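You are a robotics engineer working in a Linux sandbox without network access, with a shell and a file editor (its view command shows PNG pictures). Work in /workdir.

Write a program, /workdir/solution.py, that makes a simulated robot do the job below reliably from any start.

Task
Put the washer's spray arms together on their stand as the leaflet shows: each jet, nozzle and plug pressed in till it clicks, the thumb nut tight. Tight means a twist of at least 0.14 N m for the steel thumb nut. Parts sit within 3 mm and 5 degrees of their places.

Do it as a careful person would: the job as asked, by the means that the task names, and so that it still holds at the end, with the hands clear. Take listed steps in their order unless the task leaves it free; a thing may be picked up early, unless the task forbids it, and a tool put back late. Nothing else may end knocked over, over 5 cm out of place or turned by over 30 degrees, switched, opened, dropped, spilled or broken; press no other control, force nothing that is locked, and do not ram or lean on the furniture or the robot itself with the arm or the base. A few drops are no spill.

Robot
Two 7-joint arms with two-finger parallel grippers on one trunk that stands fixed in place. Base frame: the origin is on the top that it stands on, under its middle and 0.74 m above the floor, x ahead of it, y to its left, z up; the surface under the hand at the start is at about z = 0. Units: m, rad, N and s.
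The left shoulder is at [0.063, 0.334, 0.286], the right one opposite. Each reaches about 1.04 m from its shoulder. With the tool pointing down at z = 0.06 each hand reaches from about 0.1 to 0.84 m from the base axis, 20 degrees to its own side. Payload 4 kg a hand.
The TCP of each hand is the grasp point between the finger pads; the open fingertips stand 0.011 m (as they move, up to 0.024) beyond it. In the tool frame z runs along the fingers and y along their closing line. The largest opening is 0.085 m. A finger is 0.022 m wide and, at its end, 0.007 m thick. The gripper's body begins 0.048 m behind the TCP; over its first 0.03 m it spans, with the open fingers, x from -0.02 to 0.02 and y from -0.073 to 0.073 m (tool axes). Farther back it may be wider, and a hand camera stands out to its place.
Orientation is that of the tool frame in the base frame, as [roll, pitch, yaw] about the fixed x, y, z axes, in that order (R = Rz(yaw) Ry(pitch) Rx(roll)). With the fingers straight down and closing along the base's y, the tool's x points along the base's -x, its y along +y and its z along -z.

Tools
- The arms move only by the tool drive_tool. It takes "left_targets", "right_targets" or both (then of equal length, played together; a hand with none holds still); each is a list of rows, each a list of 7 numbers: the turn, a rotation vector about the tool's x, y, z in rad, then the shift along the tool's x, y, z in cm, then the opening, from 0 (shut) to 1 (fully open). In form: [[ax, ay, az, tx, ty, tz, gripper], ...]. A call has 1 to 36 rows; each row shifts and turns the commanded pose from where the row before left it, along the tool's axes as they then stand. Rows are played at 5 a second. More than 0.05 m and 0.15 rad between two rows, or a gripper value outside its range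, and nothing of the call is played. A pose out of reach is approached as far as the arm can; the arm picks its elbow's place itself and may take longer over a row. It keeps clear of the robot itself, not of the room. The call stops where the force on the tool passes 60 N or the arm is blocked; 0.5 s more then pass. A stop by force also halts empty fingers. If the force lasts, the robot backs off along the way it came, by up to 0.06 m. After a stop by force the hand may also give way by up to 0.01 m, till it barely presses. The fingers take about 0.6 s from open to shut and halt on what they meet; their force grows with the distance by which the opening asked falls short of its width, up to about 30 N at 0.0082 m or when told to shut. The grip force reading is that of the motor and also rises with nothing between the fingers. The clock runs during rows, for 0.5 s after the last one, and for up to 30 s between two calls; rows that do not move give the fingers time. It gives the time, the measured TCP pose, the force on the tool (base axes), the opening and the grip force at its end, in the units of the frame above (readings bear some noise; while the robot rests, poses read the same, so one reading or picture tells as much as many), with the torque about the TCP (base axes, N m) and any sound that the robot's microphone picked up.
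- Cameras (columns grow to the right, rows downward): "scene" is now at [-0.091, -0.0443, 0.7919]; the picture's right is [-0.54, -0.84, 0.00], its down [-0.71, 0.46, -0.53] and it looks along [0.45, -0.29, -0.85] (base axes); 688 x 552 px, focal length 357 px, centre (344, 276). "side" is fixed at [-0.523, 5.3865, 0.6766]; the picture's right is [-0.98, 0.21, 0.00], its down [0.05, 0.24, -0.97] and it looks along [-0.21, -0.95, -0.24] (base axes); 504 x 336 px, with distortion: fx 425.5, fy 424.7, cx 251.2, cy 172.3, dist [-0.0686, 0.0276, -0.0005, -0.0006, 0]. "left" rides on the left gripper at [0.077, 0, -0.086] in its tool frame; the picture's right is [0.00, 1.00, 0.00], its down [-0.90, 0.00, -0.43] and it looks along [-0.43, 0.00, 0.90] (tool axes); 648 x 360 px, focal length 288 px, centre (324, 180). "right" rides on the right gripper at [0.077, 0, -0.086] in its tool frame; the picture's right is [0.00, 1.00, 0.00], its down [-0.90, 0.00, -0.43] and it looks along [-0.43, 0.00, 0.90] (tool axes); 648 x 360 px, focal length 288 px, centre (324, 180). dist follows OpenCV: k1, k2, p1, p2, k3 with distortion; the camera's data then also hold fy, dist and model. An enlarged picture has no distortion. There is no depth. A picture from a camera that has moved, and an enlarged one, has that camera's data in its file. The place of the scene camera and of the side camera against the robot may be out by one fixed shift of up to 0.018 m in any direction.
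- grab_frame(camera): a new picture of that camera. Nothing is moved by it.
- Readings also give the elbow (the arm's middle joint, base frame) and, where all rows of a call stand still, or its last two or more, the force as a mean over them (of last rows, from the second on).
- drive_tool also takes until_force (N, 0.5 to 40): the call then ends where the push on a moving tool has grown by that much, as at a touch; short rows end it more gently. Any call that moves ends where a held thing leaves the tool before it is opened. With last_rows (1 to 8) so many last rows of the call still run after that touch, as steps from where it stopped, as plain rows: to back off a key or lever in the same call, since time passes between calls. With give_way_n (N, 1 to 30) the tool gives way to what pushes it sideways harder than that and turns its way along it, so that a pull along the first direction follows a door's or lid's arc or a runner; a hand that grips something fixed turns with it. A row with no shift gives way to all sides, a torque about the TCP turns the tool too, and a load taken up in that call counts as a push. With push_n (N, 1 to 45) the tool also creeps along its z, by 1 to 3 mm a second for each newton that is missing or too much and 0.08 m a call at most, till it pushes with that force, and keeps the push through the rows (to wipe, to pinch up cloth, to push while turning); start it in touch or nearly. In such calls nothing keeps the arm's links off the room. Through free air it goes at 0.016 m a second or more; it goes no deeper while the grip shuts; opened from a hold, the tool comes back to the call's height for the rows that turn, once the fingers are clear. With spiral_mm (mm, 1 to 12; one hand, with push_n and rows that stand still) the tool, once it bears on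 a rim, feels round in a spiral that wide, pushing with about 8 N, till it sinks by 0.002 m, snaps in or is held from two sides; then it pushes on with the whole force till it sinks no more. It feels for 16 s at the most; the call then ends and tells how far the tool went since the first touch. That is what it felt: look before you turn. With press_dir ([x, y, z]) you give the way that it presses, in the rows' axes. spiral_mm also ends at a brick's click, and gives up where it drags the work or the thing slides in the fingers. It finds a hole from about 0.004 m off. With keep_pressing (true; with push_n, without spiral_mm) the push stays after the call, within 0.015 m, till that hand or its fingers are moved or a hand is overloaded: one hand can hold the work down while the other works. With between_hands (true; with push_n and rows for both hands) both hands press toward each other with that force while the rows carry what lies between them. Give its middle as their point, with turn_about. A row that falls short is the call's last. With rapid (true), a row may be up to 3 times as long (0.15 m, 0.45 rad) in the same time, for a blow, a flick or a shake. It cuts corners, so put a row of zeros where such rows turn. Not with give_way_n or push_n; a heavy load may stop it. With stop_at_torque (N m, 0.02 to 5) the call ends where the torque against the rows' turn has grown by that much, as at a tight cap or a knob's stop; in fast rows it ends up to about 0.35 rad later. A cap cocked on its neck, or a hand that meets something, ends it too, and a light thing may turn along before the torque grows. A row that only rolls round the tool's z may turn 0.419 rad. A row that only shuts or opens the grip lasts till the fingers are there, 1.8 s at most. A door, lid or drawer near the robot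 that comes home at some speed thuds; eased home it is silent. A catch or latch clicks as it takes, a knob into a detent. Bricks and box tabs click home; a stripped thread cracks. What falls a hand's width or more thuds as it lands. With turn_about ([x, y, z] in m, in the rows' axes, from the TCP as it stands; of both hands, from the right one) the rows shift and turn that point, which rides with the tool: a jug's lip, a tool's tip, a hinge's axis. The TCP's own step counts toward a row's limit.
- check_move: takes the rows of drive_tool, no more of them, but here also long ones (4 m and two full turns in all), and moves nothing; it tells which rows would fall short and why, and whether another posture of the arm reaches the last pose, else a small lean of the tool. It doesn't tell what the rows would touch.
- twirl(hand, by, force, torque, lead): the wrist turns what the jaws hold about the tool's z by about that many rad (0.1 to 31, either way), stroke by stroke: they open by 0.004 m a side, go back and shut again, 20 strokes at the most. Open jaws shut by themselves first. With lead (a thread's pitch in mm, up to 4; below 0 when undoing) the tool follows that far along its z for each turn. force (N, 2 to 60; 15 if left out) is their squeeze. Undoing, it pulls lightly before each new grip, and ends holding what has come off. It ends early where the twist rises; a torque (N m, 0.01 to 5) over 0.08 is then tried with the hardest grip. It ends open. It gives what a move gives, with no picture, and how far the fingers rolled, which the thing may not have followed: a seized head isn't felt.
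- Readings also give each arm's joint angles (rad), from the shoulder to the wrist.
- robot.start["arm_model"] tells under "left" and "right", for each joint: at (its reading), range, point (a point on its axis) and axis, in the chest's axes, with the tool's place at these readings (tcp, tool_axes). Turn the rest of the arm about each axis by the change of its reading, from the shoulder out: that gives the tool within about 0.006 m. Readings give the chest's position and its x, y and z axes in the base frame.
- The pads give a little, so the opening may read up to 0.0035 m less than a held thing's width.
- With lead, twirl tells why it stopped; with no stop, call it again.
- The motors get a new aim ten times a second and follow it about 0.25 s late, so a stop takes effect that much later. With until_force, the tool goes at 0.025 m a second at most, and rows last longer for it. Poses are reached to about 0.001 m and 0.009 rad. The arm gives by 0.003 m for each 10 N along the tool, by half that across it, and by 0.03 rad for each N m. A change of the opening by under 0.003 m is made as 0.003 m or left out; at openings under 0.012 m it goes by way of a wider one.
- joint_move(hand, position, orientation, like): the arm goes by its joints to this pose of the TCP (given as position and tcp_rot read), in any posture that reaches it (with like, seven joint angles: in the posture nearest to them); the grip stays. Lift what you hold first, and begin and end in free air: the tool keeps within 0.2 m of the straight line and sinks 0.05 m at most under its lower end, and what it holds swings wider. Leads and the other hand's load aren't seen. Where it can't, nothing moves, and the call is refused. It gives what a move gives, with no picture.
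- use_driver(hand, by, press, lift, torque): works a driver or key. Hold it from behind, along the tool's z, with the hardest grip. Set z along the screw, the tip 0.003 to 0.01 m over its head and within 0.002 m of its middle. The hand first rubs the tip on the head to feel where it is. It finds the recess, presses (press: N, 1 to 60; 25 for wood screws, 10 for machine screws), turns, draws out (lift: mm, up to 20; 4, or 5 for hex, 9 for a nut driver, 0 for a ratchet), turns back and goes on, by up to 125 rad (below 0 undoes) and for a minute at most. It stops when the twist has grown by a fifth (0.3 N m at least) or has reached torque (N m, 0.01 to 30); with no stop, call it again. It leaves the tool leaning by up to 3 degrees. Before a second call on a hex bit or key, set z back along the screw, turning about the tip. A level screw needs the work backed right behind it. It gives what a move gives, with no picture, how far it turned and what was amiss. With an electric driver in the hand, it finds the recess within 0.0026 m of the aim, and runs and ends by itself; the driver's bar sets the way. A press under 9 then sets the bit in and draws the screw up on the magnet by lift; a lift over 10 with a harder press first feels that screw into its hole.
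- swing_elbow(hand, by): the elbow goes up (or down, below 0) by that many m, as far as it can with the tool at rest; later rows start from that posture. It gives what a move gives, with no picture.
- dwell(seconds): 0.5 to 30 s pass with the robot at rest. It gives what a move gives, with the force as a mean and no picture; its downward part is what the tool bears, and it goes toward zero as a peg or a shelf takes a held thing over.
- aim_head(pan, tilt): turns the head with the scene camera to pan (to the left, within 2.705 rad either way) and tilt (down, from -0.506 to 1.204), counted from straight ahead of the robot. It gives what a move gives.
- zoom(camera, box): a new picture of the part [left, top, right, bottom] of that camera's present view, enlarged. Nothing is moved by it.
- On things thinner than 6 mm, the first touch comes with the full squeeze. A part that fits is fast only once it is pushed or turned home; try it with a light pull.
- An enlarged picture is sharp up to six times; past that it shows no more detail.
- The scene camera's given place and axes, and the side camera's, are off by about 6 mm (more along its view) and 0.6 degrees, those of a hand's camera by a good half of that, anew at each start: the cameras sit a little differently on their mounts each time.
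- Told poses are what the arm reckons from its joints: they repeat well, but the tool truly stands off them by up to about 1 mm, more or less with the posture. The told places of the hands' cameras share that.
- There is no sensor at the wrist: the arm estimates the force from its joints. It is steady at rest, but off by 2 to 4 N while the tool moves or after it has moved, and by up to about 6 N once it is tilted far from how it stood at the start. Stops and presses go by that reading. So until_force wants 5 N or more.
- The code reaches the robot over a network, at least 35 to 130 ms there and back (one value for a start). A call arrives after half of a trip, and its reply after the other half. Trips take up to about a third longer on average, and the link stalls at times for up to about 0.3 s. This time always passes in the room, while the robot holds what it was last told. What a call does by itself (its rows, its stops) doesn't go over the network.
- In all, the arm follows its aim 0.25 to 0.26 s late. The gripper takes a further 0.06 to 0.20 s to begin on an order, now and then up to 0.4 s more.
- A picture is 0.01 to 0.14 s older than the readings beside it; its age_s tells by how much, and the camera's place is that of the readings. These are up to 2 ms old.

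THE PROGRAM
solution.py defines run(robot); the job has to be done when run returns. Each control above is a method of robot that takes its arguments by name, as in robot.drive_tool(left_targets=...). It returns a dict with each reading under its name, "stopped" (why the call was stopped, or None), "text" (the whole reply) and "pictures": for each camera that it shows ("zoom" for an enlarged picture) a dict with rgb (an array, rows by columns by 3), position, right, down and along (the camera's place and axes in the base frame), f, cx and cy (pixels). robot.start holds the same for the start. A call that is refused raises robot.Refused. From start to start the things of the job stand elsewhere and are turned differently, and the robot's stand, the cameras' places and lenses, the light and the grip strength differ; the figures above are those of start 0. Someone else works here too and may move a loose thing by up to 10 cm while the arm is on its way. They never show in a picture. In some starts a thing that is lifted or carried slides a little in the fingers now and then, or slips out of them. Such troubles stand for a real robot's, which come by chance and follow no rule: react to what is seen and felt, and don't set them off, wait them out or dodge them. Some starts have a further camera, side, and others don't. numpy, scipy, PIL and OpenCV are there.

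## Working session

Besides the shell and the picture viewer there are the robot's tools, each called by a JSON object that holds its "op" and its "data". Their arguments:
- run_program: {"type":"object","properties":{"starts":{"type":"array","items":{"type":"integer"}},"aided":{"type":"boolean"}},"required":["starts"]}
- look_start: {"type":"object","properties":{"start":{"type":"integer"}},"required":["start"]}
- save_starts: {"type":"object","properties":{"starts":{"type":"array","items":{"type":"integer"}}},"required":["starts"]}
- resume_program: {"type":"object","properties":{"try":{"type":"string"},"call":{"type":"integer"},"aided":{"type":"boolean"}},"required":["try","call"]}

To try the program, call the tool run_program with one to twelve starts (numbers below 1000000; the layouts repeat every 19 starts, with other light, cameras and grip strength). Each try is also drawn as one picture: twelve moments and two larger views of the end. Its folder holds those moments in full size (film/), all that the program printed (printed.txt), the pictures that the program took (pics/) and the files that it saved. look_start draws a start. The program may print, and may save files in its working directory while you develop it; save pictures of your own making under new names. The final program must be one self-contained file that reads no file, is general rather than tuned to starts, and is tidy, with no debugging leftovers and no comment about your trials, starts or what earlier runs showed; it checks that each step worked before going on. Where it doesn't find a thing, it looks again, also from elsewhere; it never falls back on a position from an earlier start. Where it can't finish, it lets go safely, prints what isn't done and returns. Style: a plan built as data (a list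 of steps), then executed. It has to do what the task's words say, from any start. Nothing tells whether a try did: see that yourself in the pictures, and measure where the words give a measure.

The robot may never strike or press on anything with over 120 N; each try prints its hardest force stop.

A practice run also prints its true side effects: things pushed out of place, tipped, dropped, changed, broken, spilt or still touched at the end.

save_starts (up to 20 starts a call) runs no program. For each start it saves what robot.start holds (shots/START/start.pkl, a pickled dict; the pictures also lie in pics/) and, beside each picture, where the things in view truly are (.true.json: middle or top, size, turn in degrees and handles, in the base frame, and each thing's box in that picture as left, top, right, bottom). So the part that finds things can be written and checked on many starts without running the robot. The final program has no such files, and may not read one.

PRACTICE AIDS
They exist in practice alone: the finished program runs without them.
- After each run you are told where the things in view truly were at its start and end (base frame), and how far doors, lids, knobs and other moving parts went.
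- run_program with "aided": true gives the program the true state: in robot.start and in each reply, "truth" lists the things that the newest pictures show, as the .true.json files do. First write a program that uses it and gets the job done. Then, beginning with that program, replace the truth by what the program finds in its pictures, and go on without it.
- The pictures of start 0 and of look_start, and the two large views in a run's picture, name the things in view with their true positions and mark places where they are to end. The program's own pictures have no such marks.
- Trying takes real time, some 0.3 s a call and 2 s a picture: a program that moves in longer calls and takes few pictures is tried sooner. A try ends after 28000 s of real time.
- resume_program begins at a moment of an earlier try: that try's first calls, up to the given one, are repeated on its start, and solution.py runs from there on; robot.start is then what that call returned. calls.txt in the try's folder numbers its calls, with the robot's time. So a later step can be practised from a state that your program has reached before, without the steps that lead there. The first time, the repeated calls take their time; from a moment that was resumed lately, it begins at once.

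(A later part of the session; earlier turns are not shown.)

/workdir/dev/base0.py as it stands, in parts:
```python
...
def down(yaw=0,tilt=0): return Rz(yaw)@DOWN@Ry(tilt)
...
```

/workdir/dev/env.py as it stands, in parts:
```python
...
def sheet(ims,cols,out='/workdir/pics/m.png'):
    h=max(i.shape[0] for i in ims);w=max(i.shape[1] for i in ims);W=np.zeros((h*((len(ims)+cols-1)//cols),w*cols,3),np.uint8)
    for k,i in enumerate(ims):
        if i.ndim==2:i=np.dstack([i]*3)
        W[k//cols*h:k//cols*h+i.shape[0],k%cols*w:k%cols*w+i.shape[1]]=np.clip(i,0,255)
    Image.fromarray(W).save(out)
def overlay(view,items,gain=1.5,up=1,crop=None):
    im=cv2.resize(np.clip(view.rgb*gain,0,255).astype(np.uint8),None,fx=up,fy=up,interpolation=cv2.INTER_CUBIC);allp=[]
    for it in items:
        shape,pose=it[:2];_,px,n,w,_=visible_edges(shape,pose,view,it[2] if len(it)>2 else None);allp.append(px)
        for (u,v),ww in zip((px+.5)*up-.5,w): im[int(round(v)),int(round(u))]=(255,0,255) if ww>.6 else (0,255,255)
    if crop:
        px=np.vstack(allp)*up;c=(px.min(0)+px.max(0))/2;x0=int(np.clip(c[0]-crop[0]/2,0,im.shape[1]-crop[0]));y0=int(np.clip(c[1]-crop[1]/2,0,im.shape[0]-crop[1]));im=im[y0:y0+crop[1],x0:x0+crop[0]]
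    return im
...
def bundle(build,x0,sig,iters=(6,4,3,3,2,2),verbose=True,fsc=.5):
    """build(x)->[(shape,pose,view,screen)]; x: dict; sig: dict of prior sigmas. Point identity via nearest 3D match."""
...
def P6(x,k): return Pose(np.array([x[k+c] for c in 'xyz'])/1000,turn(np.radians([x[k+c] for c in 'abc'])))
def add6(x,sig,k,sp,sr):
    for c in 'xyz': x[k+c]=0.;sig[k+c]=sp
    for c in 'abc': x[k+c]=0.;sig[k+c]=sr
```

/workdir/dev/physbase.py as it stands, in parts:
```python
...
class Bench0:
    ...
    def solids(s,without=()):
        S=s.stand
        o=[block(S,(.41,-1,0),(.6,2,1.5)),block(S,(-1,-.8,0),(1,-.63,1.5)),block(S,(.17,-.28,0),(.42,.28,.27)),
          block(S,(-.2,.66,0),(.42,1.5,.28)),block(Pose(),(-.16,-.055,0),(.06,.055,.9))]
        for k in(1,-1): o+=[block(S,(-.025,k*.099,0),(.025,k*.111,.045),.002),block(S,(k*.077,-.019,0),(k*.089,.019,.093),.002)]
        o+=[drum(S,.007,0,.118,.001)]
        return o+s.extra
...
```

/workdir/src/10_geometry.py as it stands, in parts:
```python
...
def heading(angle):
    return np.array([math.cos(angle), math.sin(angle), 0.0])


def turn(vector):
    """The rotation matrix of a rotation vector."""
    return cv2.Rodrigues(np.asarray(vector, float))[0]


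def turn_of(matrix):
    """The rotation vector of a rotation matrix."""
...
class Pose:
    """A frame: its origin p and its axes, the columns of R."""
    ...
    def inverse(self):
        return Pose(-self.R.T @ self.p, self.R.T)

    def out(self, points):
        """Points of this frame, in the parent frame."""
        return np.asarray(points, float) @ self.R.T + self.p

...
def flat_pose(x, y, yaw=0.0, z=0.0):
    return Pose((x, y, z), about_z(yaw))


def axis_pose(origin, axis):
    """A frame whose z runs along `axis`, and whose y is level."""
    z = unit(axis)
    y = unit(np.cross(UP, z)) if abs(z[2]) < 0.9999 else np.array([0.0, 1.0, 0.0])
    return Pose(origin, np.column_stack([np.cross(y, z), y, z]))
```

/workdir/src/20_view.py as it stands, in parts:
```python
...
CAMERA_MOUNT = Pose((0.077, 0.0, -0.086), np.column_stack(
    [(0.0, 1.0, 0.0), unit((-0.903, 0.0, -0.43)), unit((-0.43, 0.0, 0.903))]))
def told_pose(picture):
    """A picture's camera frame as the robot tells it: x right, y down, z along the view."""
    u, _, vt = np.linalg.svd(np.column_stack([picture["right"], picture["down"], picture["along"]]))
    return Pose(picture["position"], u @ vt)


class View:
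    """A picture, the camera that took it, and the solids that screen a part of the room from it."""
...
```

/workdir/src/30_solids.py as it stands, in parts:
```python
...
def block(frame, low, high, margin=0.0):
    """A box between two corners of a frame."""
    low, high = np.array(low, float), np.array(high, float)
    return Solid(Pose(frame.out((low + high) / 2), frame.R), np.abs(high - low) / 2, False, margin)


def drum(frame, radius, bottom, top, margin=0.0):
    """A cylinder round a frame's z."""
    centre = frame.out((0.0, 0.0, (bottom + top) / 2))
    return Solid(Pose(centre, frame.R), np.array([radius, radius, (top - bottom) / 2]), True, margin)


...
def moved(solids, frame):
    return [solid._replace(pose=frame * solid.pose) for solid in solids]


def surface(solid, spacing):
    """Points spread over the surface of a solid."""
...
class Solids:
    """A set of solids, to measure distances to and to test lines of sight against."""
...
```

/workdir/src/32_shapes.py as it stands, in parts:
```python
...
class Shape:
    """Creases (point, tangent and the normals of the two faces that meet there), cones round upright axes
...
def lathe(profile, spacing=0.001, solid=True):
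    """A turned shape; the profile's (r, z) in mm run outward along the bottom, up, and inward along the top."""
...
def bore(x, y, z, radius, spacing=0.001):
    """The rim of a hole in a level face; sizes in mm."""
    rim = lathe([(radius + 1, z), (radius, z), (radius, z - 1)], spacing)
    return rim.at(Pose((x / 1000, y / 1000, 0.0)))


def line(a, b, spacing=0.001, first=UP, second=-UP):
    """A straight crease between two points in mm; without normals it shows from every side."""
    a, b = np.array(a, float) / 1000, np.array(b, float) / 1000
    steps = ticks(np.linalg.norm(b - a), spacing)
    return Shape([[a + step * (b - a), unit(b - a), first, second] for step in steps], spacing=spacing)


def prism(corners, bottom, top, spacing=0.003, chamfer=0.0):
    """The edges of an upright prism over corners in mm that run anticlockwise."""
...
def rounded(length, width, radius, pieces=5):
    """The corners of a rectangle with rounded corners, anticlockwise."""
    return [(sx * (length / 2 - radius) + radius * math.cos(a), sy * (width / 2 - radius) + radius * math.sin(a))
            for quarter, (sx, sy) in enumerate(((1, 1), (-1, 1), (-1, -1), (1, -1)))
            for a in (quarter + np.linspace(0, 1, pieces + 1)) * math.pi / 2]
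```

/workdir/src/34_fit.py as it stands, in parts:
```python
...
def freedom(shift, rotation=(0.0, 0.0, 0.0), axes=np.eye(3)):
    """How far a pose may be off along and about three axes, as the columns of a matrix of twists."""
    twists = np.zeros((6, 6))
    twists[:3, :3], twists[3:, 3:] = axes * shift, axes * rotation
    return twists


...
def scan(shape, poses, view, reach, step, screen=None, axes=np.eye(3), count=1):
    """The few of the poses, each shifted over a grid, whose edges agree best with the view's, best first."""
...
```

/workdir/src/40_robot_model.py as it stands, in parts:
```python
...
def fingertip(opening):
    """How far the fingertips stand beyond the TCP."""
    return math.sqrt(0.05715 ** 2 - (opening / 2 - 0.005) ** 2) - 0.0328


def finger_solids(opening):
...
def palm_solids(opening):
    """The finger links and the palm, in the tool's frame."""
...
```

View /workdir/pics/m.png

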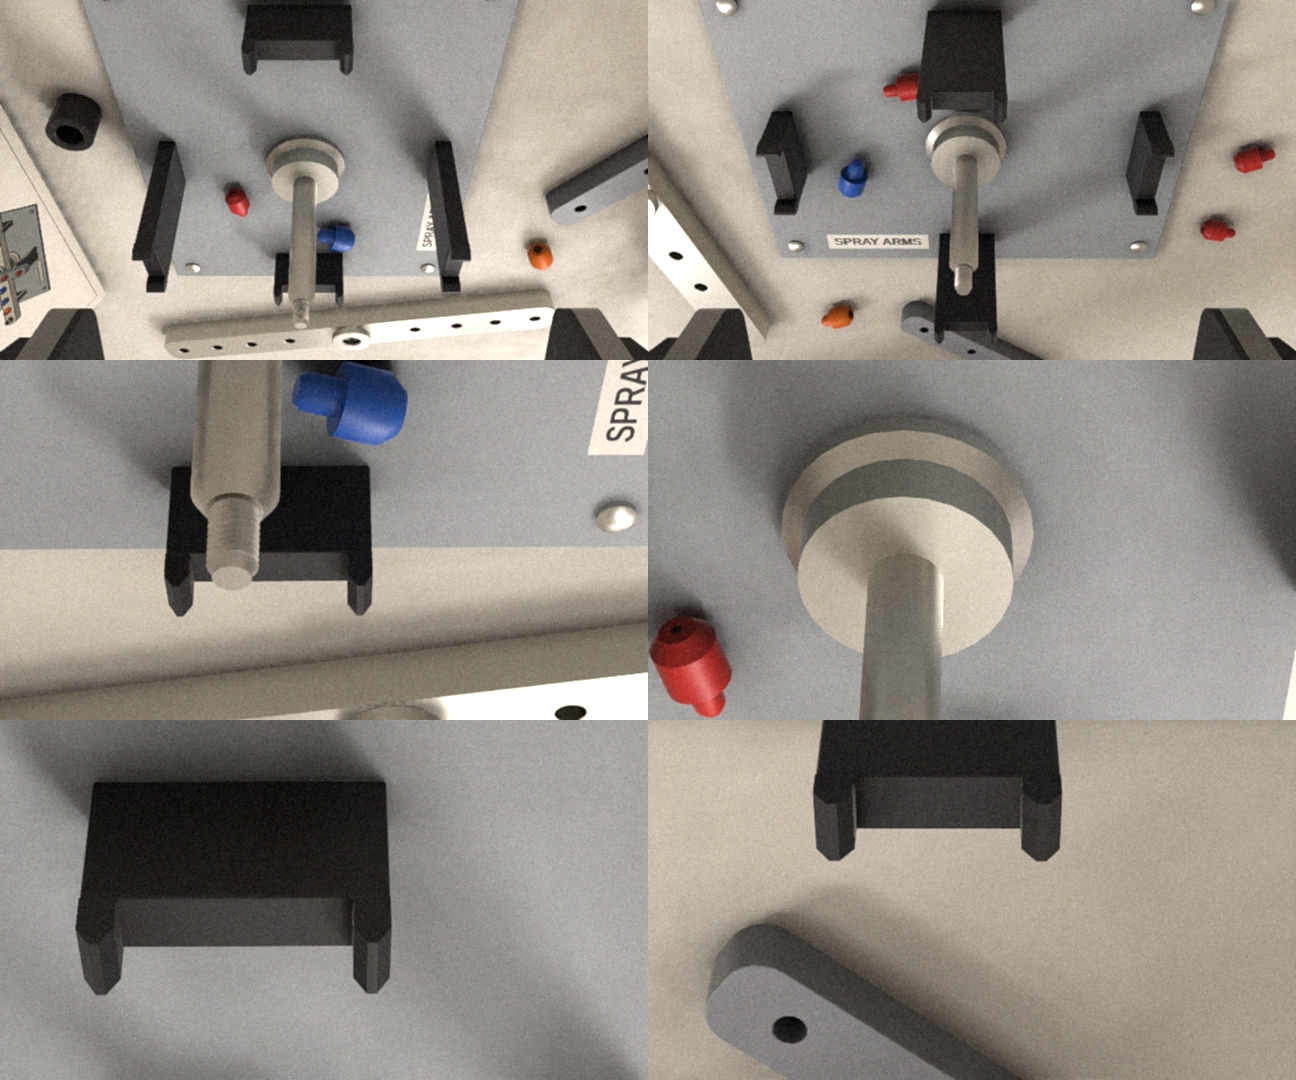

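```bash
cd /workdir && sed -i 's/(opening \/ 2 - 0.005) \*\* 2) - 0.0328/(opening \/ 2 - 0.0057) ** 2) - 0.0328/' src/40_robot_model.py && cat > dev/cal0.py <<'P'
exec(open('/workdir/dev/env.py').read())
def mk(v): return Pose(np.array(v[:3])/1000,turn(np.radians(v[3:]))).inverse()*CAMERA_MOUNT
MOUNT={'left':mk([5.08,-1.77,-2.64,.08,-.03,-.09]),'right':mk([-.70,.05,-1.29,-.15,-.11,-.16])}
def load(run,n):
    d=pickle.load(open(f'/workdir/runs/{run}_start0/{n}.pkl','rb'));p,r=d[:2];e=told_pose(p)
    side=min(('left','right'),key=lambda s:np.linalg.norm(e.p-r[s+'_position']));tool=e*CAMERA_MOUNT.inverse();w=r[side+'_gripper_width']
    v=View(p,tool*MOUNT[side],Solids(moved(finger_solids(w)+palm_solids(w),tool)));v.tool=tool;v.w=w;v.name=n;v.mount=MOUNT[side]
    return v
P
cat > dev/standfit.py <<'P'
exec(open('/workdir/dev/cal0.py').read())
def saddle(at,hw,th,seat,top,ear,cf):
    o=[(-hw,6),(hw,6),(hw,top-cf),(hw-cf,top),(hw-ear+cf,top),(hw-ear,top-cf),(hw-ear,seat),(-hw+ear,seat),(-hw+ear,top-cf),(-hw+ear-cf,top),(-hw+cf,top),(-hw,top-cf)]
    s=prism(o,-th/2,th/2,.002)
    s.solids=[block(Pose(),np.array(a)/1000,np.array(b)/1000) for a,b in(((-hw,6,-th/2),(hw,seat,th/2)),((-hw,seat,-th/2),(-hw+ear,top-cf,th/2)),((hw-ear,seat,-th/2),(hw,top-cf,th/2)))]
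    return s.at(Pose((0,at/1000,0),turn((math.pi/2,0,0))))
def stand(d):
    s=prism(rounded(d['LX'],d['LY'],1,1),0,d['pt'],.004)
    s.solids=[block(Pose(),(-d['LX']/2000,-d['LY']/2000,0),(d['LX']/2000,d['LY']/2000,d['pt']/1000))]
    s+=lathe([(d['r1'],6),(d['r1'],d['z1']),(d['r2'],d['z1']),(d['r2'],d['z2']),(d['r3'],d['z2']),(d['r3'],d['z3']),(4,d['z4']),(4,d['z5']-d['c5']),(4-d['c5'],d['z5']),(0,d['z5'])],.002)
    for k in(0,1):
        s+=saddle(d['la'],d['lw'],d['lt'],d['ls'],d['lh'],d['le'],2).at(flat_pose(0,0,k*math.pi))
        s+=saddle(d['ta'],d['tw'],d['lt'],d['ts'],d['th'],d['le'],2).at(flat_pose(0,0,(k+.5)*math.pi))
    return s
x=dict(LX=210,LY=270,pt=6,r1=24,z1=10,r2=19,z2=24,r3=6.5,z3=102,z4=104,z5=121,c5=1.2,la=105,lw=25,lt=12,ls=34,lh=46,le=6,ta=83,tw=19,ts=80,th=94,sx=374.5,sy=-449.3,sw=0)
sig={k:2. for k in x};sig['pt']=.1
V=[load('004','st%d'%i) for i in range(5)]+[load('005',n) for n in('sp0','sp1','sad0','sad1')]+[load('003',n) for n in('a1',)]
for v in V:
    add6(x,sig,'_'+v.name,.6,.08)
def pose(x,v): return flat_pose(x['sx']/1000,x['sy']/1000,math.radians(x['sw']))*P6(x,'_'+v.name)
def build(x):
    s=stand(x);return [(s,pose(x,v),v,None) for v in V]
x=bundle(build,x,sig,iters=(14,10,7,5,4,3,2))
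for v in V: print(v.name,np.array([x['_'+v.name+c] for c in 'xyzabc']).round(2),end=';')
sheet([overlay(v,[(stand(x),pose(x,v))]) for v in [V[i] for i in(0,2,5,6,7,8)]],2)
P
time python3 dev/standfit.py
```

```text
LX=207.86(0.17) LY=267.19(0.21) pt=5.82(0.08) r1=23.95(0.03) z1=9.77(0.12) r2=19.98(0.03) z2=23.82(0.11) r3=7.05(0.02) z3=100.83(0.24) z4=106.39(0.31) z5=117.42(0.15) c5=1.03(0.09) la=105.98(0.07) lw=24.83(0.03) lt=11.31(0.04) ls=33.54(0.06) lh=43.47(0.09) le=5.68(0.04) ta=82.87(0.07) tw=18.61(0.03) ts=78.88(0.13) th=92.03(0.18) sx=374.91(0.19) sy=-450.03(0.20) sw=0.00(0.03) | rms 0.29 sup 0.77
st0 [-0.17  0.22 -0.85  0.13  0.06  0.03];st1 [ 0.09 -0.15 -0.38  0.04  0.03 -0.02];st2 [ 0.06  0.23  0.45  0.08  0.   -0.01];st3 [-0.48  0.12 -0.37  0.09  0.01  0.02];st4 [ 0.39  0.08 -0.01  0.1   0.01  0.02];sp0 [ 0.16 -0.08 -0.21  0.05  0.13 -0.  ];sp1 [ 0.04 -0.09 -0.12  0.01  0.01 -0.  ];sad0 [ 0.14 -0.24 -0.08  0.01  0.01 -0.02];sad1 [-0.41 -0.12  0.44 -0.01  0.    0.01];a1 [ 0.21  0.05  0.03  0.05 -0.   -0.03];
real	1m18.616s
user	1m19.006s
sys	0m0.929s
```

View /workdir/pics/m.png

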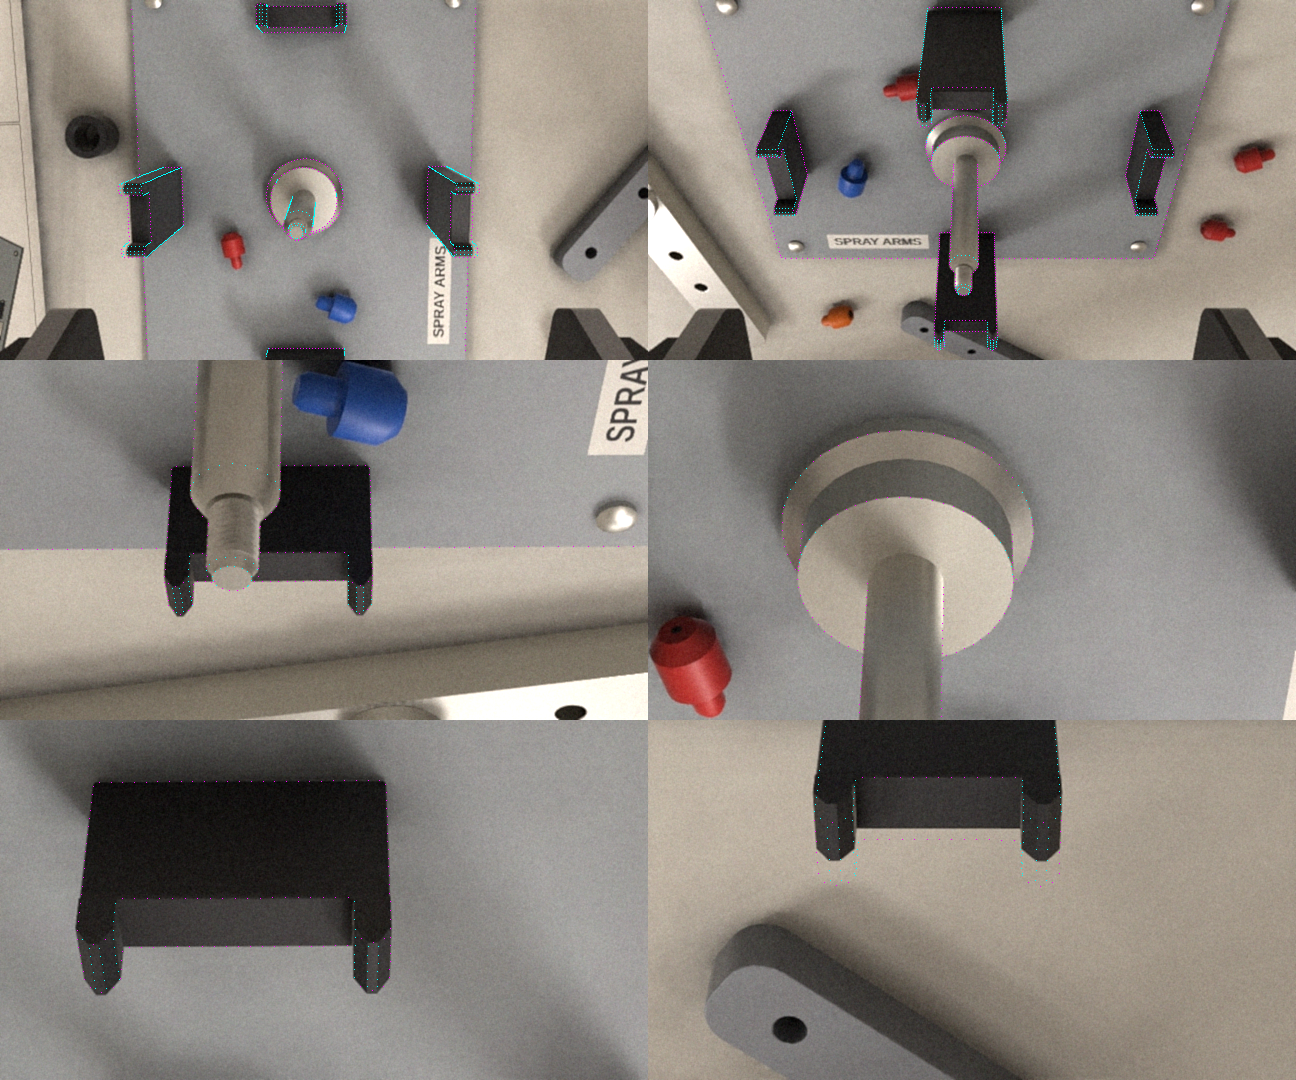

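```bash
cd /workdir && sed -i 's/^x=dict(LX.*/x=dict(LX=208,LY=267.5,pt=6,r1=24,z1=10,r2=20,z2=24,r3=7,z3=104.5,z4=106,z5=117.5,c5=1,la=106,lw=24.8,lt=11.3,ls=33.6,lh=43.5,le=5.7,ta=82,tw=18.6,ts=76,th=86,sx=375,sy=-450,sw=0)/; s/iters=(14,10,7,5,4,3,2)/iters=(10,6,4,3,2)/; s/for i in(0,2,5,6,7,8)\]\],2)/for i in(1,3,5,8)]],2)/' dev/standfit.py && (python3 dev/standfit.py | head -1; cp pics/m.png pics/m1.png); cat > /tmp/d.py <<'P'
exec(open('dev/cal0.py').read())
V=[load('005',n) for n in 'ring plug blue orange wash2 wash3 bush nut rinse1'.split()]+[load('003',n) for n in('a2','a3','a4')]
sheet([v.rgb[20:340,100:532]*1.6 for v in V],3)
P
python3 /tmp/d.py
```

```text
LX=207.83(0.17) LY=267.13(0.21) pt=5.83(0.08) r1=23.95(0.03) z1=9.77(0.12) r2=19.98(0.03) z2=23.82(0.11) r3=7.05(0.02) z3=100.93(0.30) z4=106.68(0.47) z5=117.40(0.15) c5=1.03(0.08) la=105.96(0.07) lw=24.82(0.03) lt=11.26(0.04) ls=33.56(0.06) lh=43.48(0.09) le=5.66(0.04) ta=82.80(0.07) tw=18.68(0.03) ts=78.83(0.13) th=88.29(0.13) sx=375.08(0.19) sy=-450.03(0.20) sw=-0.00(0.03) | rms 0.29 sup 0.78
```

View /workdir/pics/m1.png

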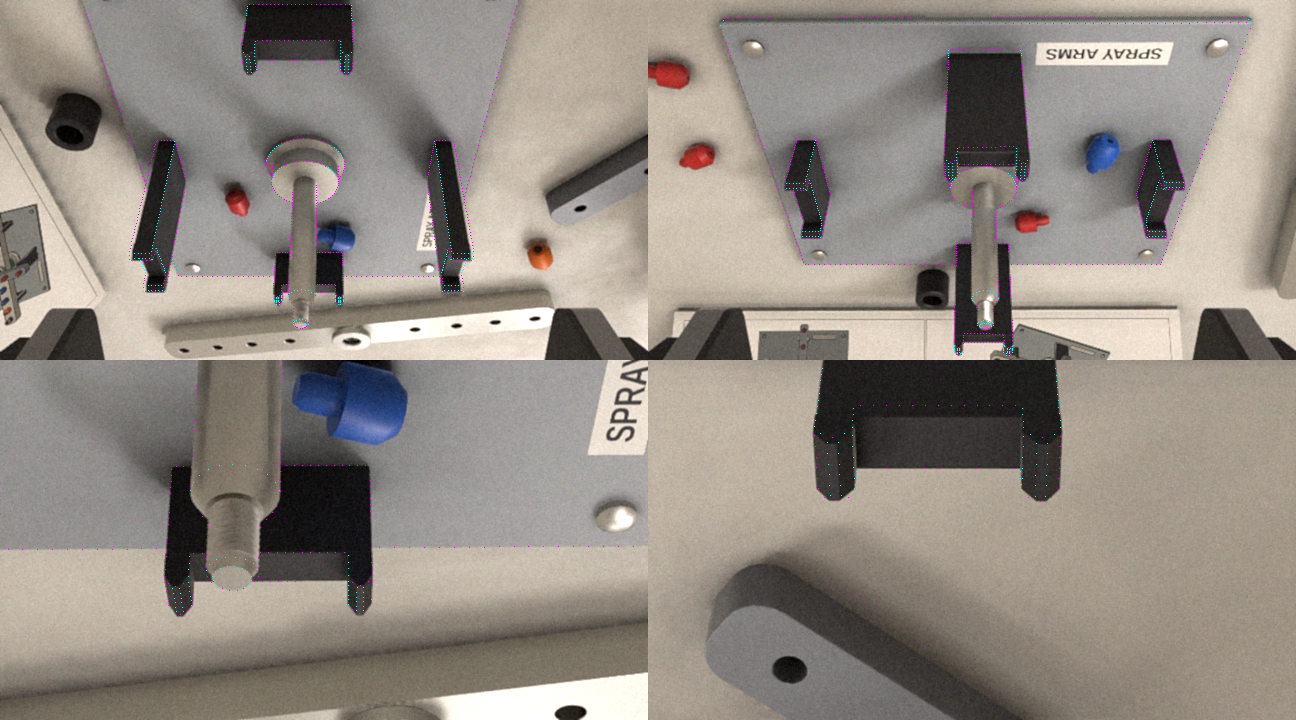

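View /workdir/pics/m.png

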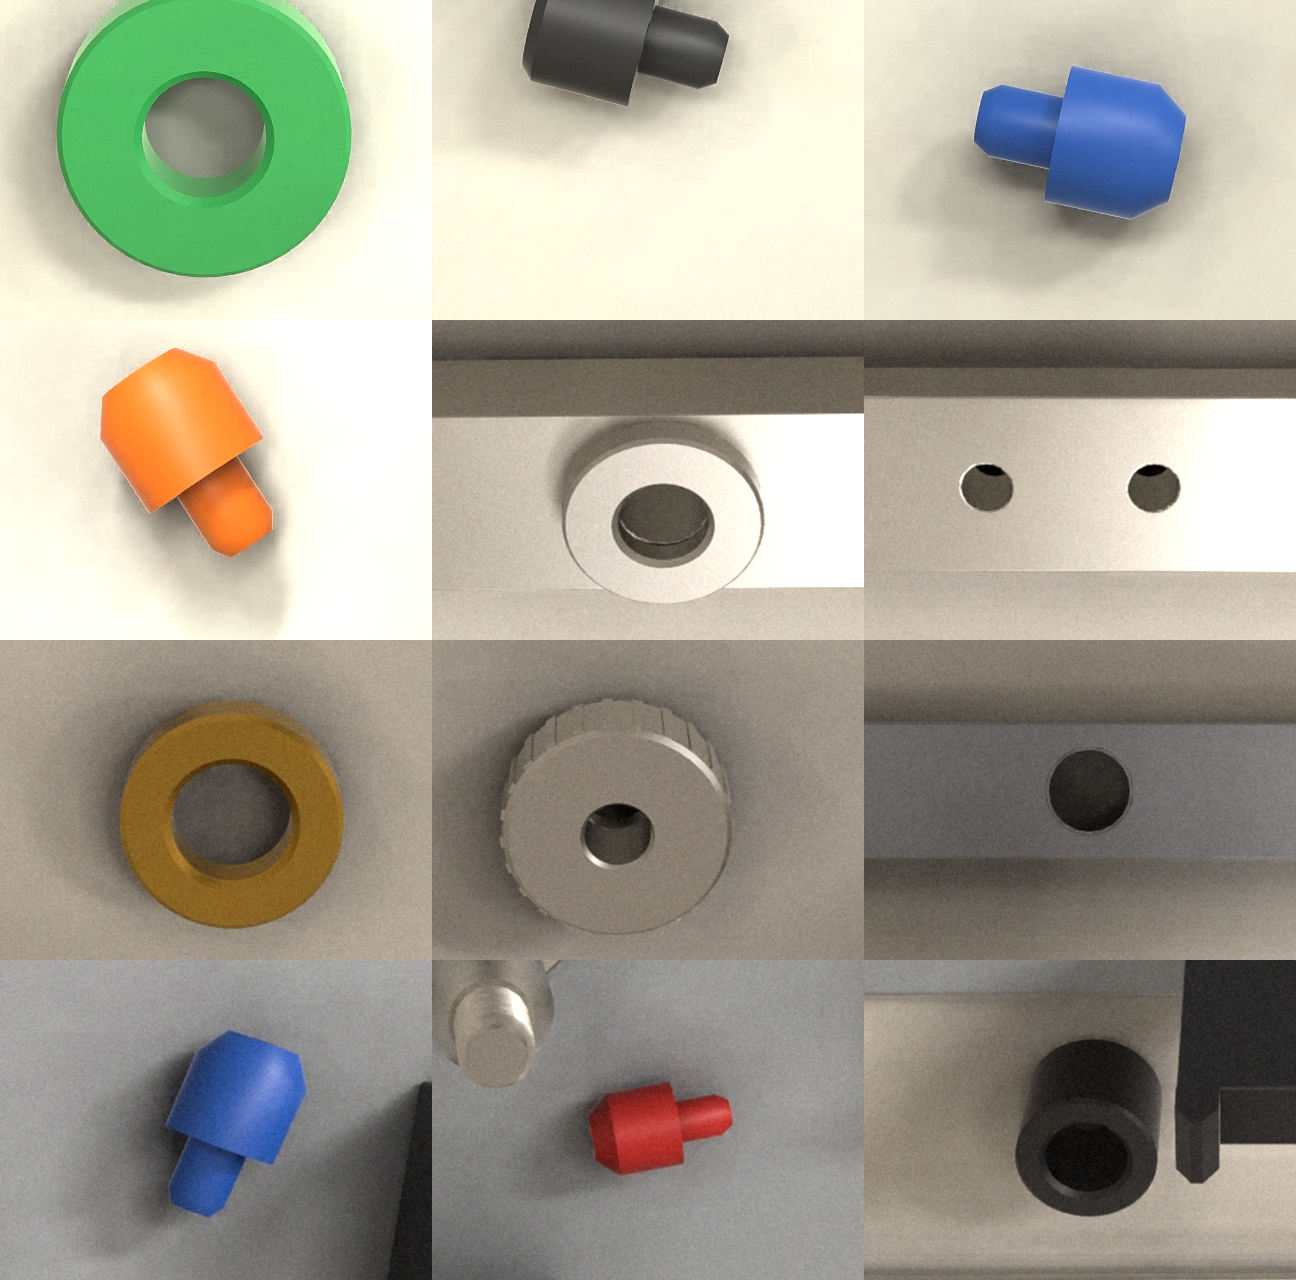

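```bash
cd /workdir && cat > dev/partfit.py <<'P'
exec(open('/workdir/dev/cal0.py').read())
def washer(d): R,H,r,co,ci=(d[k] for k in('R','H','r','co','ci'));return lathe([(r,0),(R-co,0),(R,co),(R,H-co),(R-co,H),(r+ci,H),(r,H-ci),(r,ci),(r+ci,0)])
def jet(d): return lathe([(0,-d['S']),(d['rt'],-d['S']),(d['rs'],-d['S']+d['ct']),(d['rs'],0),(d['R'],0),(d['R'],d['H']-d['ch']),(d['rh'],d['H']),(0,d['H'])],.0007)
def arm(d,n):
    s=prism(rounded(d['L'],d['W'],d['cr']),0,d['H'],.003);s.solids=[block(Pose(),(-d['L']/2000+.004,-d['W']/2000,0),(d['L']/2000-.004,d['W']/2000,d['H']/1000))]
    for i in range(n):
        for k in(1,-1): s+=bore(k*d['h%d'%i],0,d['H'],d['r'],.0015)
    if n==4: s+=lathe([(d['hr'],d['H']),(d['hr'],d['hz']-.6),(d['hr']-.6,d['hz']),(d['rc']+1,d['hz']),(d['rc'],d['hz']-1),(d['rc'],d['hz']-3)],.002)
    else: s+=bore(0,0,d['H'],d['rc'],.0015)
    return s
def lying(x,y,z,yaw): h=heading(math.radians(yaw));return axis_pose(np.array([x,y,z])/1000+.0025*h,-h)
def flat(x,y,yaw=0,z=0): return flat_pose(x/1000,y/1000,math.radians(yaw),z/1000)
ims=[]
def go(name,mk,d,sg,obs,crop=(320,300),show=1):
    x=dict(d);sig={k:sg.get(k,.6) for k in d};P0=[]
    for i,(v,P) in enumerate(obs):
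        P=scan(mk(d),[P],v,(.004,.004,0),.0005)[0];P0.append(P);add6(x,sig,'_%d'%i,1.5,3 if mk is jet else .5);sig['_%dz'%i]=.35;sig['_%da'%i]=sig['_%db'%i]=.15
    def pose(x,i): T=P6(x,'_%d'%i);return Pose(P0[i].p+T.p,T.R@P0[i].R)
    def build(x): s=mk(x);return [(s,pose(x,i),o[0],None) for i,o in enumerate(obs)]
    print(name,end=': ');x=bundle(build,x,sig,iters=(8,5,4,3,2))
    print('    ',[(pose(x,i).p*1000).round(1).tolist() for i in range(len(obs))])
    for i in range(show): ims.append(overlay(obs[i][0],[(mk(x),pose(x,i))],crop=crop))
l=load;st=[l('004','st%d'%i) for i in range(5)]
if 'a' in sys.argv[1]:
  go('ring',washer,dict(R=18,H=10,r=7.5,co=.6,ci=1),{},[(l('005','ring'),flat(367,9)),(l('009','ring0'),flat(367,9))])
  go('bush',washer,dict(R=14,H=8,r=7.5,co=.5,ci=1),{},[(l('005','bush'),flat(397,-880))])
  go('nut',washer,dict(R=14.5,H=15,r=4.2,co=.8,ci=.5),{},[(l('005','nut'),flat(605,-815))])
  go('sleeve',washer,dict(R=13,H=22,r=7.5,co=.5,ci=1),{},[(l('003','a4'),flat(504,-488)),(st[1],flat(504,-488)),(st[0],flat(504,-488))])
  go('blue',jet,dict(R=8.5,H=15,ch=4.2,rh=5.4,S=10,rs=4.4,ct=1.8,rt=3.3),{},[(l('005','blue'),lying(511,23,8.5,-102)),(l('003','a2'),lying(355,-381,14.5,-18)),(l('011','j0'),lying(517,-112,8.5,-55)),(l('005','sp0'),lying(355,-381,14.5,-18))])
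  go('orange',jet,dict(R=8.5,H=15,ch=4.2,rh=5.4,S=10,rs=4.4,ct=1.8,rt=3.3),{},[(l('005','orange'),lying(158,-127,8.5,-36))])
  go('plug',jet,dict(R=9,H=14,ch=2,rh=7,S=10,rs=4.4,ct=1.8,rt=3.3),{},[(l('005','plug'),lying(575,-102,9,74)),(l('011','j0'),lying(575,-102,9,74))])
  go('red',jet,dict(R=7,H=14,ch=4,rh=4,S=9,rs=3.4,ct=2,rt=2.4),{},[(l('003','a3'),lying(419,-417,13,101)),(l('005','sp1'),lying(419,-417,13,101)),(st[2],lying(419,-417,13,101))])
  sheet(ims,4)
else:
  go('wash',lambda d:arm(d,4),dict(L=340,W=36,H=18,cr=10,r=4.9,h0=55,h1=90,h2=122,h3=154,hr=16,hz=24,rc=7.5),dict(L=2,cr=3,h0=1,h1=1,h2=1,h3=1),[(l('005','wash%d'%i),flat(340,-239,12)) for i in range(4)]+[(l('011','w4'),flat(374.5,-450,90,34))],crop=(648,200),show=4)
  go('rinse',lambda d:arm(d,2),dict(L=250,W=24,H=16,cr=8,r=3.85,h0=58,h1=106,rc=7.5),dict(L=2,cr=3,h0=1,h1=1),[(l('005',n),flat(130,-498,141)) for n in('rinse0','rinse1','sad1')]+[(l('011','w4'),flat(130,-498,141))],crop=(648,200),show=2)
  sheet(ims,2,'/workdir/pics/m1.png')
P
(python3 dev/partfit.py b > /tmp/b.txt 2>&1 &) ; python3 dev/partfit.py a; sleep 20; cat /tmp/b.txt
```

```text
ring: R=18.02(0.04) H=10.19(0.25) r=7.55(0.42) co=0.68(0.04) ci=1.05(0.42) | rms 0.18 sup 0.89
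     [[366.8, 9.8, 0.4], [367.5, 7.9, -0.6]]
bush: R=13.93(0.05) H=7.25(0.33) r=7.46(0.43) co=0.13(0.12) ci=0.96(0.43) | rms 0.21 sup 0.89
     [[398.0, -879.7, 0.3]]
nut: R=14.29(0.04) H=14.67(0.20) r=4.82(0.04) co=0.04(0.05) ci=0.03(0.04) | rms 0.31 sup 0.71
     [[605.8, -814.8, -0.0]]
sleeve: R=12.88(0.03) H=20.68(0.14) r=7.50(0.05) co=-0.04(0.06) ci=0.17(0.10) | rms 0.25 sup 0.87
     [[504.8, -488.3, 0.2], [504.9, -488.5, -0.2], [504.5, -488.3, 0.0]]
blue: R=8.40(0.02) H=15.10(0.03) ch=4.06(0.08) rh=5.34(0.06) S=9.97(0.04) rs=4.40(0.02) ct=1.89(0.12) rt=3.07(0.10) | rms 0.31 sup 0.86
     [[510.5, 21.0, 8.7], [358.3, -381.6, 14.6], [519.7, -113.6, 8.0], [358.4, -382.0, 14.5]]
orange: R=8.43(0.03) H=15.15(0.05) ch=3.96(0.10) rh=5.47(0.08) S=10.01(0.05) rs=4.37(0.03) ct=1.92(0.15) rt=3.08(0.12) | rms 0.17 sup 0.94
     [[159.3, -127.7, 8.5]]
plug: R=8.79(0.04) H=14.05(0.05) ch=1.49(0.07) rh=7.30(0.18) S=10.09(0.06) rs=4.39(0.03) ct=1.92(0.16) rt=3.12(0.13) | rms 0.27 sup 0.89
     [[575.4, -99.7, 9.4], [576.2, -100.1, 8.5]]
red: R=6.86(0.02) H=13.87(0.07) ch=3.38(0.09) rh=4.00(0.09) S=8.92(0.08) rs=3.40(0.03) ct=1.96(0.15) rt=2.16(0.12) | rms 0.26 sup 0.83
     [[419.0, -414.2, 12.9], [418.8, -414.8, 13.1], [418.8, -414.2, 13.0]]
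wash: L=339.80(0.47) W=35.75(0.06) H=17.66(0.09) cr=11.99(0.49) r=4.65(0.03) h0=54.73(0.08) h1=90.16(0.12) h2=122.12(0.13) h3=154.09(0.15) hr=16.32(0.04) hz=24.27(0.11) rc=7.79(0.08) | rms 0.32 sup 0.86
     [[340.5, -238.4, -0.2], [340.5, -238.8, 0.0], [340.8, -239.3, -0.0], [340.7, -239.0, 0.0], [375.4, -449.9, 34.3]]
rinse: L=250.28(1.85) W=24.09(0.21) H=16.03(0.47) cr=7.41(2.67) r=3.82(0.36) h0=58.32(0.55) h1=105.97(0.93) rc=7.19(0.04) | rms 0.28 sup 0.22
     [[130.2, -498.0, 0.0], [130.4, -497.8, -0.0], [127.3, -497.2, -0.0], [130.4, -498.3, 0.0]]
```

View /workdir/pics/m.png

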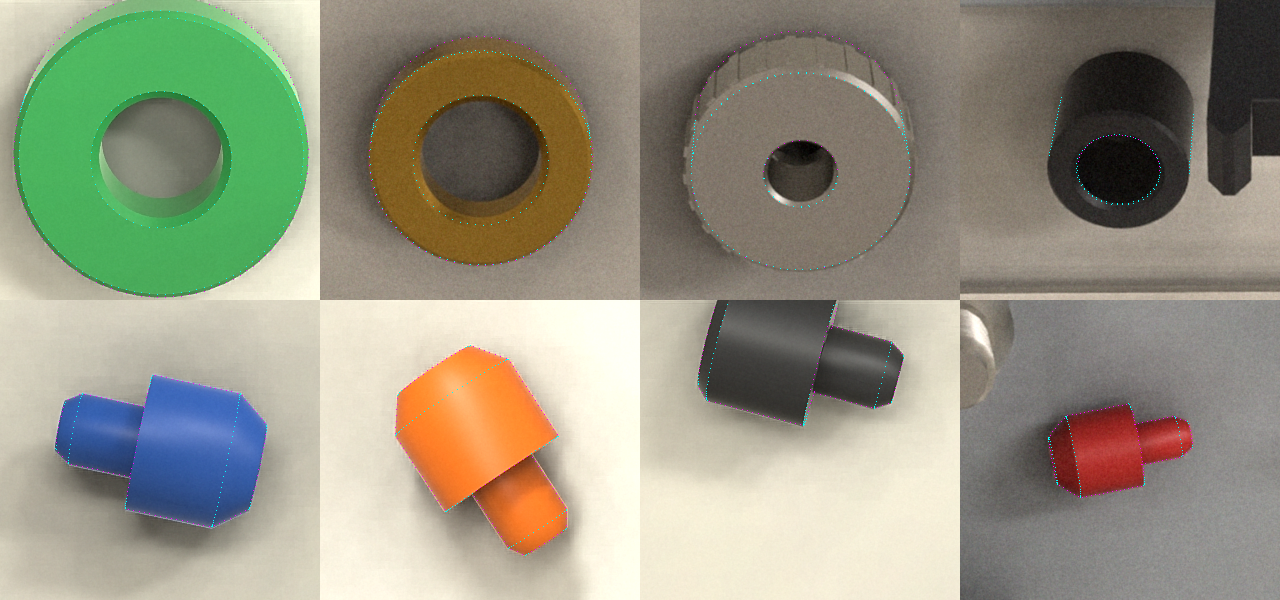

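```bash
cd /workdir && cat > src/50_parts.py <<'P'
# ---------------------------------------------------------------- the stand and the parts (sizes in mm)

PLATE_TOP, FLANGE_TOP, SPINDLE_TOP = 0.006, 0.024, 0.1175
PLATE_HALF = np.array([0.104, 0.134])
SADDLES = ((106.0, 24.8, 33.7, 43.6, 0.0), (82.8, 18.7, 79.4, 88.8, math.pi / 2))


def box(low, high):
    return block(Pose(), np.array(low) / 1000, np.array(high) / 1000)


def saddle(distance, half_width, seat, top, yaw):
    """A fork that holds a spray arm, across the y axis and then turned by `yaw`."""
    ear = [(half_width, top - 2), (half_width - 2, top), (half_width - 3.7, top), (half_width - 5.7, top - 2),
           (half_width - 5.7, seat)]
    shape = prism([(-half_width, 6), (half_width, 6), *ear, *[(-x, y) for x, y in ear[::-1]]], -5.65, 5.65, 0.003)
    shape.solids = [box((-half_width, 6, -5.65), (half_width, seat, 5.65))] + [
        box((side * half_width, seat, -5.65), (side * (half_width - 5.7), top, 5.65)) for side in (1, -1)]
    return shape.at(flat_pose(0, 0, yaw) * Pose((0.0, distance / 1000, 0.0), turn((math.pi / 2, 0.0, 0.0))))


def stand_shape():
    shape = prism(rounded(208, 267.5, 1, 1), 0, 6, 0.005)
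    shape.solids = [box((-104, -134, 0), (104, 134, 6))]
    shape += lathe([(24, 6), (24, 10), (20, 10), (20, 24), (7, 24), (7, 102), (4, 106), (4, 116.5), (3, 117.5),
                    (0, 117.5)], 0.002)
    for *sizes, yaw in SADDLES:
        shape += saddle(*sizes, yaw) + saddle(*sizes, yaw + math.pi)
    return shape


def pad_shape(opening):
    """The edges of the finger pads that the hand's own camera sees."""
    inner, tip = 500 * opening + 3.6 * opening, 1000 * fingertip(opening)
    base, shape = tip - 37.5, Shape()
    for side in (1, -1):
        for (x0, y0, z0), (x1, y1, z1) in (
                ((11, 6.65, base + 1), (11, 6.65, tip - 8)), ((11, 1.55, base + 1), (11, 1.55, tip - 5)),
                ((11, 2, base), (11, 6, base)), ((9.4, 1, tip - 1), (9.4, 6, tip - 1)),
                ((-11, 0, base + 3), (-11, 0, tip - 7)), ((-6, 0, tip), (6, 0, tip)),
                ((10, 1.55, base), (-10, 1.55, base))):
            shape += line((x0, side * (inner + y0), z0), (x1, side * (inner + y1), z1), 0.0007)
    return shape


class Kind:
    """A sort of part. Its form is a washer or a bar, with the origin under its middle, or a peg, with the origin
    in its shoulder, the head up and the stem down."""

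    def __init__(self, name, form, colour, shape, radius, height, **sizes):
        self.name, self.form, self.colour, self.shape = name, form, colour, shape
        self.radius, self.height = radius / 1000, height / 1000
        self.stem = sizes.get("stem", 0.0) / 1000
        self.half_length = sizes.get("half_length", radius) / 1000
        self.barrel = sizes.get("barrel", height) / 1000
        self.holes = [side * x / 1000 for x in sizes.get("holes", ()) for side in (1, -1)]
        self.points = np.vstack([surface(solid, 0.008) for solid in shape.solids])


def washer(name, colour, radius, height, hole, outer_chamfer, inner_chamfer):
    shape = lathe([(hole, 0), (radius - outer_chamfer, 0), (radius, outer_chamfer), (radius, height - outer_chamfer),
                   (radius - outer_chamfer, height), (hole + inner_chamfer, height), (hole, height - inner_chamfer),
                   (hole, 0)], 0.0015)
    shape.solids = [drum(Pose(), radius / 1000, 0.0, (height - inner_chamfer) / 1000)]
    return Kind(name, "washer", colour, shape, radius, height)


def bar(name, colour, length, width, height, corner, holes, hole_radius, hub):
    shape = prism(rounded(length, width, corner), 0, height, 0.004) + hub
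    shape.solids.append(box((1 - length / 2, -width / 2, 0), (length / 2 - 1, width / 2, height)))
    for x in holes:
        shape += bore(x, 0, height, hole_radius) + bore(-x, 0, height, hole_radius)
    return Kind(name, "bar", colour, shape, width / 2, height, half_length=length / 2, holes=holes)


def peg(name, colour, radius, barrel, crown, height, stem_radius, stem):
    shape = lathe([(0, -stem), (stem_radius - 1.3, -stem), (stem_radius, 1.9 - stem), (stem_radius, 0), (radius, 0),
                   (radius, barrel), (crown, height), (0, height)], 0.0007)
    return Kind(name, "peg", colour, shape, radius, height, stem=stem, barrel=barrel)


STAND = stand_shape()
RING = washer("bearing ring", "green", 18, 10, 7.5, 0.7, 1.1)
SLEEVE = washer("spacer sleeve", "black", 12.9, 22, 7.5, 0.5, 1.0)
BUSH = washer("brass bush", "yellow", 13.95, 8, 7.5, 0.5, 1.0)
NUT = washer("thumb nut", "steel", 14.7, 15, 4.25, 0.7, 0.6)
WASH_ARM = bar("wash arm", "steel", 340, 35.9, 18, 12, (154, 122, 90, 55), 4.65, lathe(
    [(16.3, 18), (16.3, 23.4), (15.7, 24), (8.7, 24), (7.7, 23), (7.7, 20)], 0.002))
RINSE_ARM = bar("rinse arm", "grey", 250, 24, 16, 8, (106, 58), 3.7, bore(0, 0, 16, 7.3))
PLUG = peg("black end plug", "black", 8.8, 12.5, 7.3, 14.05, 4.4, 10)
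ORANGE_JET = peg("orange jet", "orange", 8.42, 11.1, 5.4, 15.1, 4.4, 10)
BLUE_JET = peg("blue jet", "blue", 8.42, 11.1, 5.4, 15.1, 4.4, 10)
NOZZLE = peg("red nozzle", "red", 6.88, 10.5, 4.0, 13.95, 3.4, 9)
P
cat > /tmp/d.py <<'P'
t0=__import__('time').time();exec(open('dev/cal0.py').read());print(time.time()-t0)
import copy
ims=[]
G=axis_pose((.0004,0,.0264),(-.645,0,-.764))
for run,n in(('011','j1'),('012','k0'),('012','k1'),('012','k2')):
    v=load(run,n);t=time.time()
    vt=copy.copy(v);vt.eye=v.mount;vt.screen=Solids(finger_solids(v.w+.001))
    P=scan(BLUE_JET.shape,[G],vt,(.005,0,.005),.0005)[0]
    F=fit([(BLUE_JET.shape,vt)],G,freedom((.003,.0003,.003),(.01,.1,.01)),start=P,reaches=(12,8,4,3,2))
    W=v.tool*F.pose
    print(n,F.pose.p*1000,np.degrees(np.arctan2(-F.pose.R[0,2],-F.pose.R[2,2])).round(2),'sup %.2f %.2f'%(F.support,F.seen),np.sqrt(np.diag(F.doubt))[[0,2,4]]*[1000,1000,57],'tip',W.out((0,0,-.01))*1000,'%.2fs'%(time.time()-t))
    items=[(BLUE_JET.shape,W)]
    if n in('k1','k2'):
        A0=flat_pose(.375,-.45,math.pi/2,.034);sc=Solids(moved(BLUE_JET.shape.solids,W))
        A=fit([(WASH_ARM.shape,v)],A0,freedom((.001,.001,.001),(.003,.003,.005)),screen=sc,reaches=(14,8,4,3,2))
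        print('    hole',A.pose.out((.122,0,.018))*1000,np.degrees(turn_of(A.pose.R@A0.R.T)),A.support,np.sqrt(np.diag(A.doubt))[:3]*1000);items.append((WASH_ARM.shape,A.pose,sc))
    v.screen=None if 0 else Solids(moved(finger_solids(v.w+.001),v.tool));ims.append(overlay(v,items,2))
sheet([ims[0],ims[2]],2)
P
python3 /tmp/d.py
```

```text
0.8003592491149902
j1 [ 0.507 -0.189 27.722] 40.03 sup 0.56 0.88 [0.143 0.216 0.373] tip [ 525.134 -122.412   48.516] 0.04s
k0 [ 2.211 -0.033 27.237] 40.2 sup 0.61 1.00 [0.182 0.245 0.418] tip [ 525.423 -123.191   44.778] 0.08s
k1 [ 2.788 -0.029 26.427] 39.95 sup 0.66 1.00 [0.126 0.168 0.256] tip [ 374.514 -325.849   53.974] 0.04s
    hole [ 376.336 -327.9     50.998] [ 0.157  0.018 -0.196] 0.6316848451341771 [0.1   0.215 0.071]
k2 [ 2.859 -0.033 26.335] 40.32 sup 0.62 1.00 [0.143 0.186 0.271] tip [ 375.116 -325.957   51.167] 0.04s
    hole [ 376.61  -328.163   50.978] [-0.114  0.057 -0.094] 0.670120787440137 [0.085 0.199 0.141]
```

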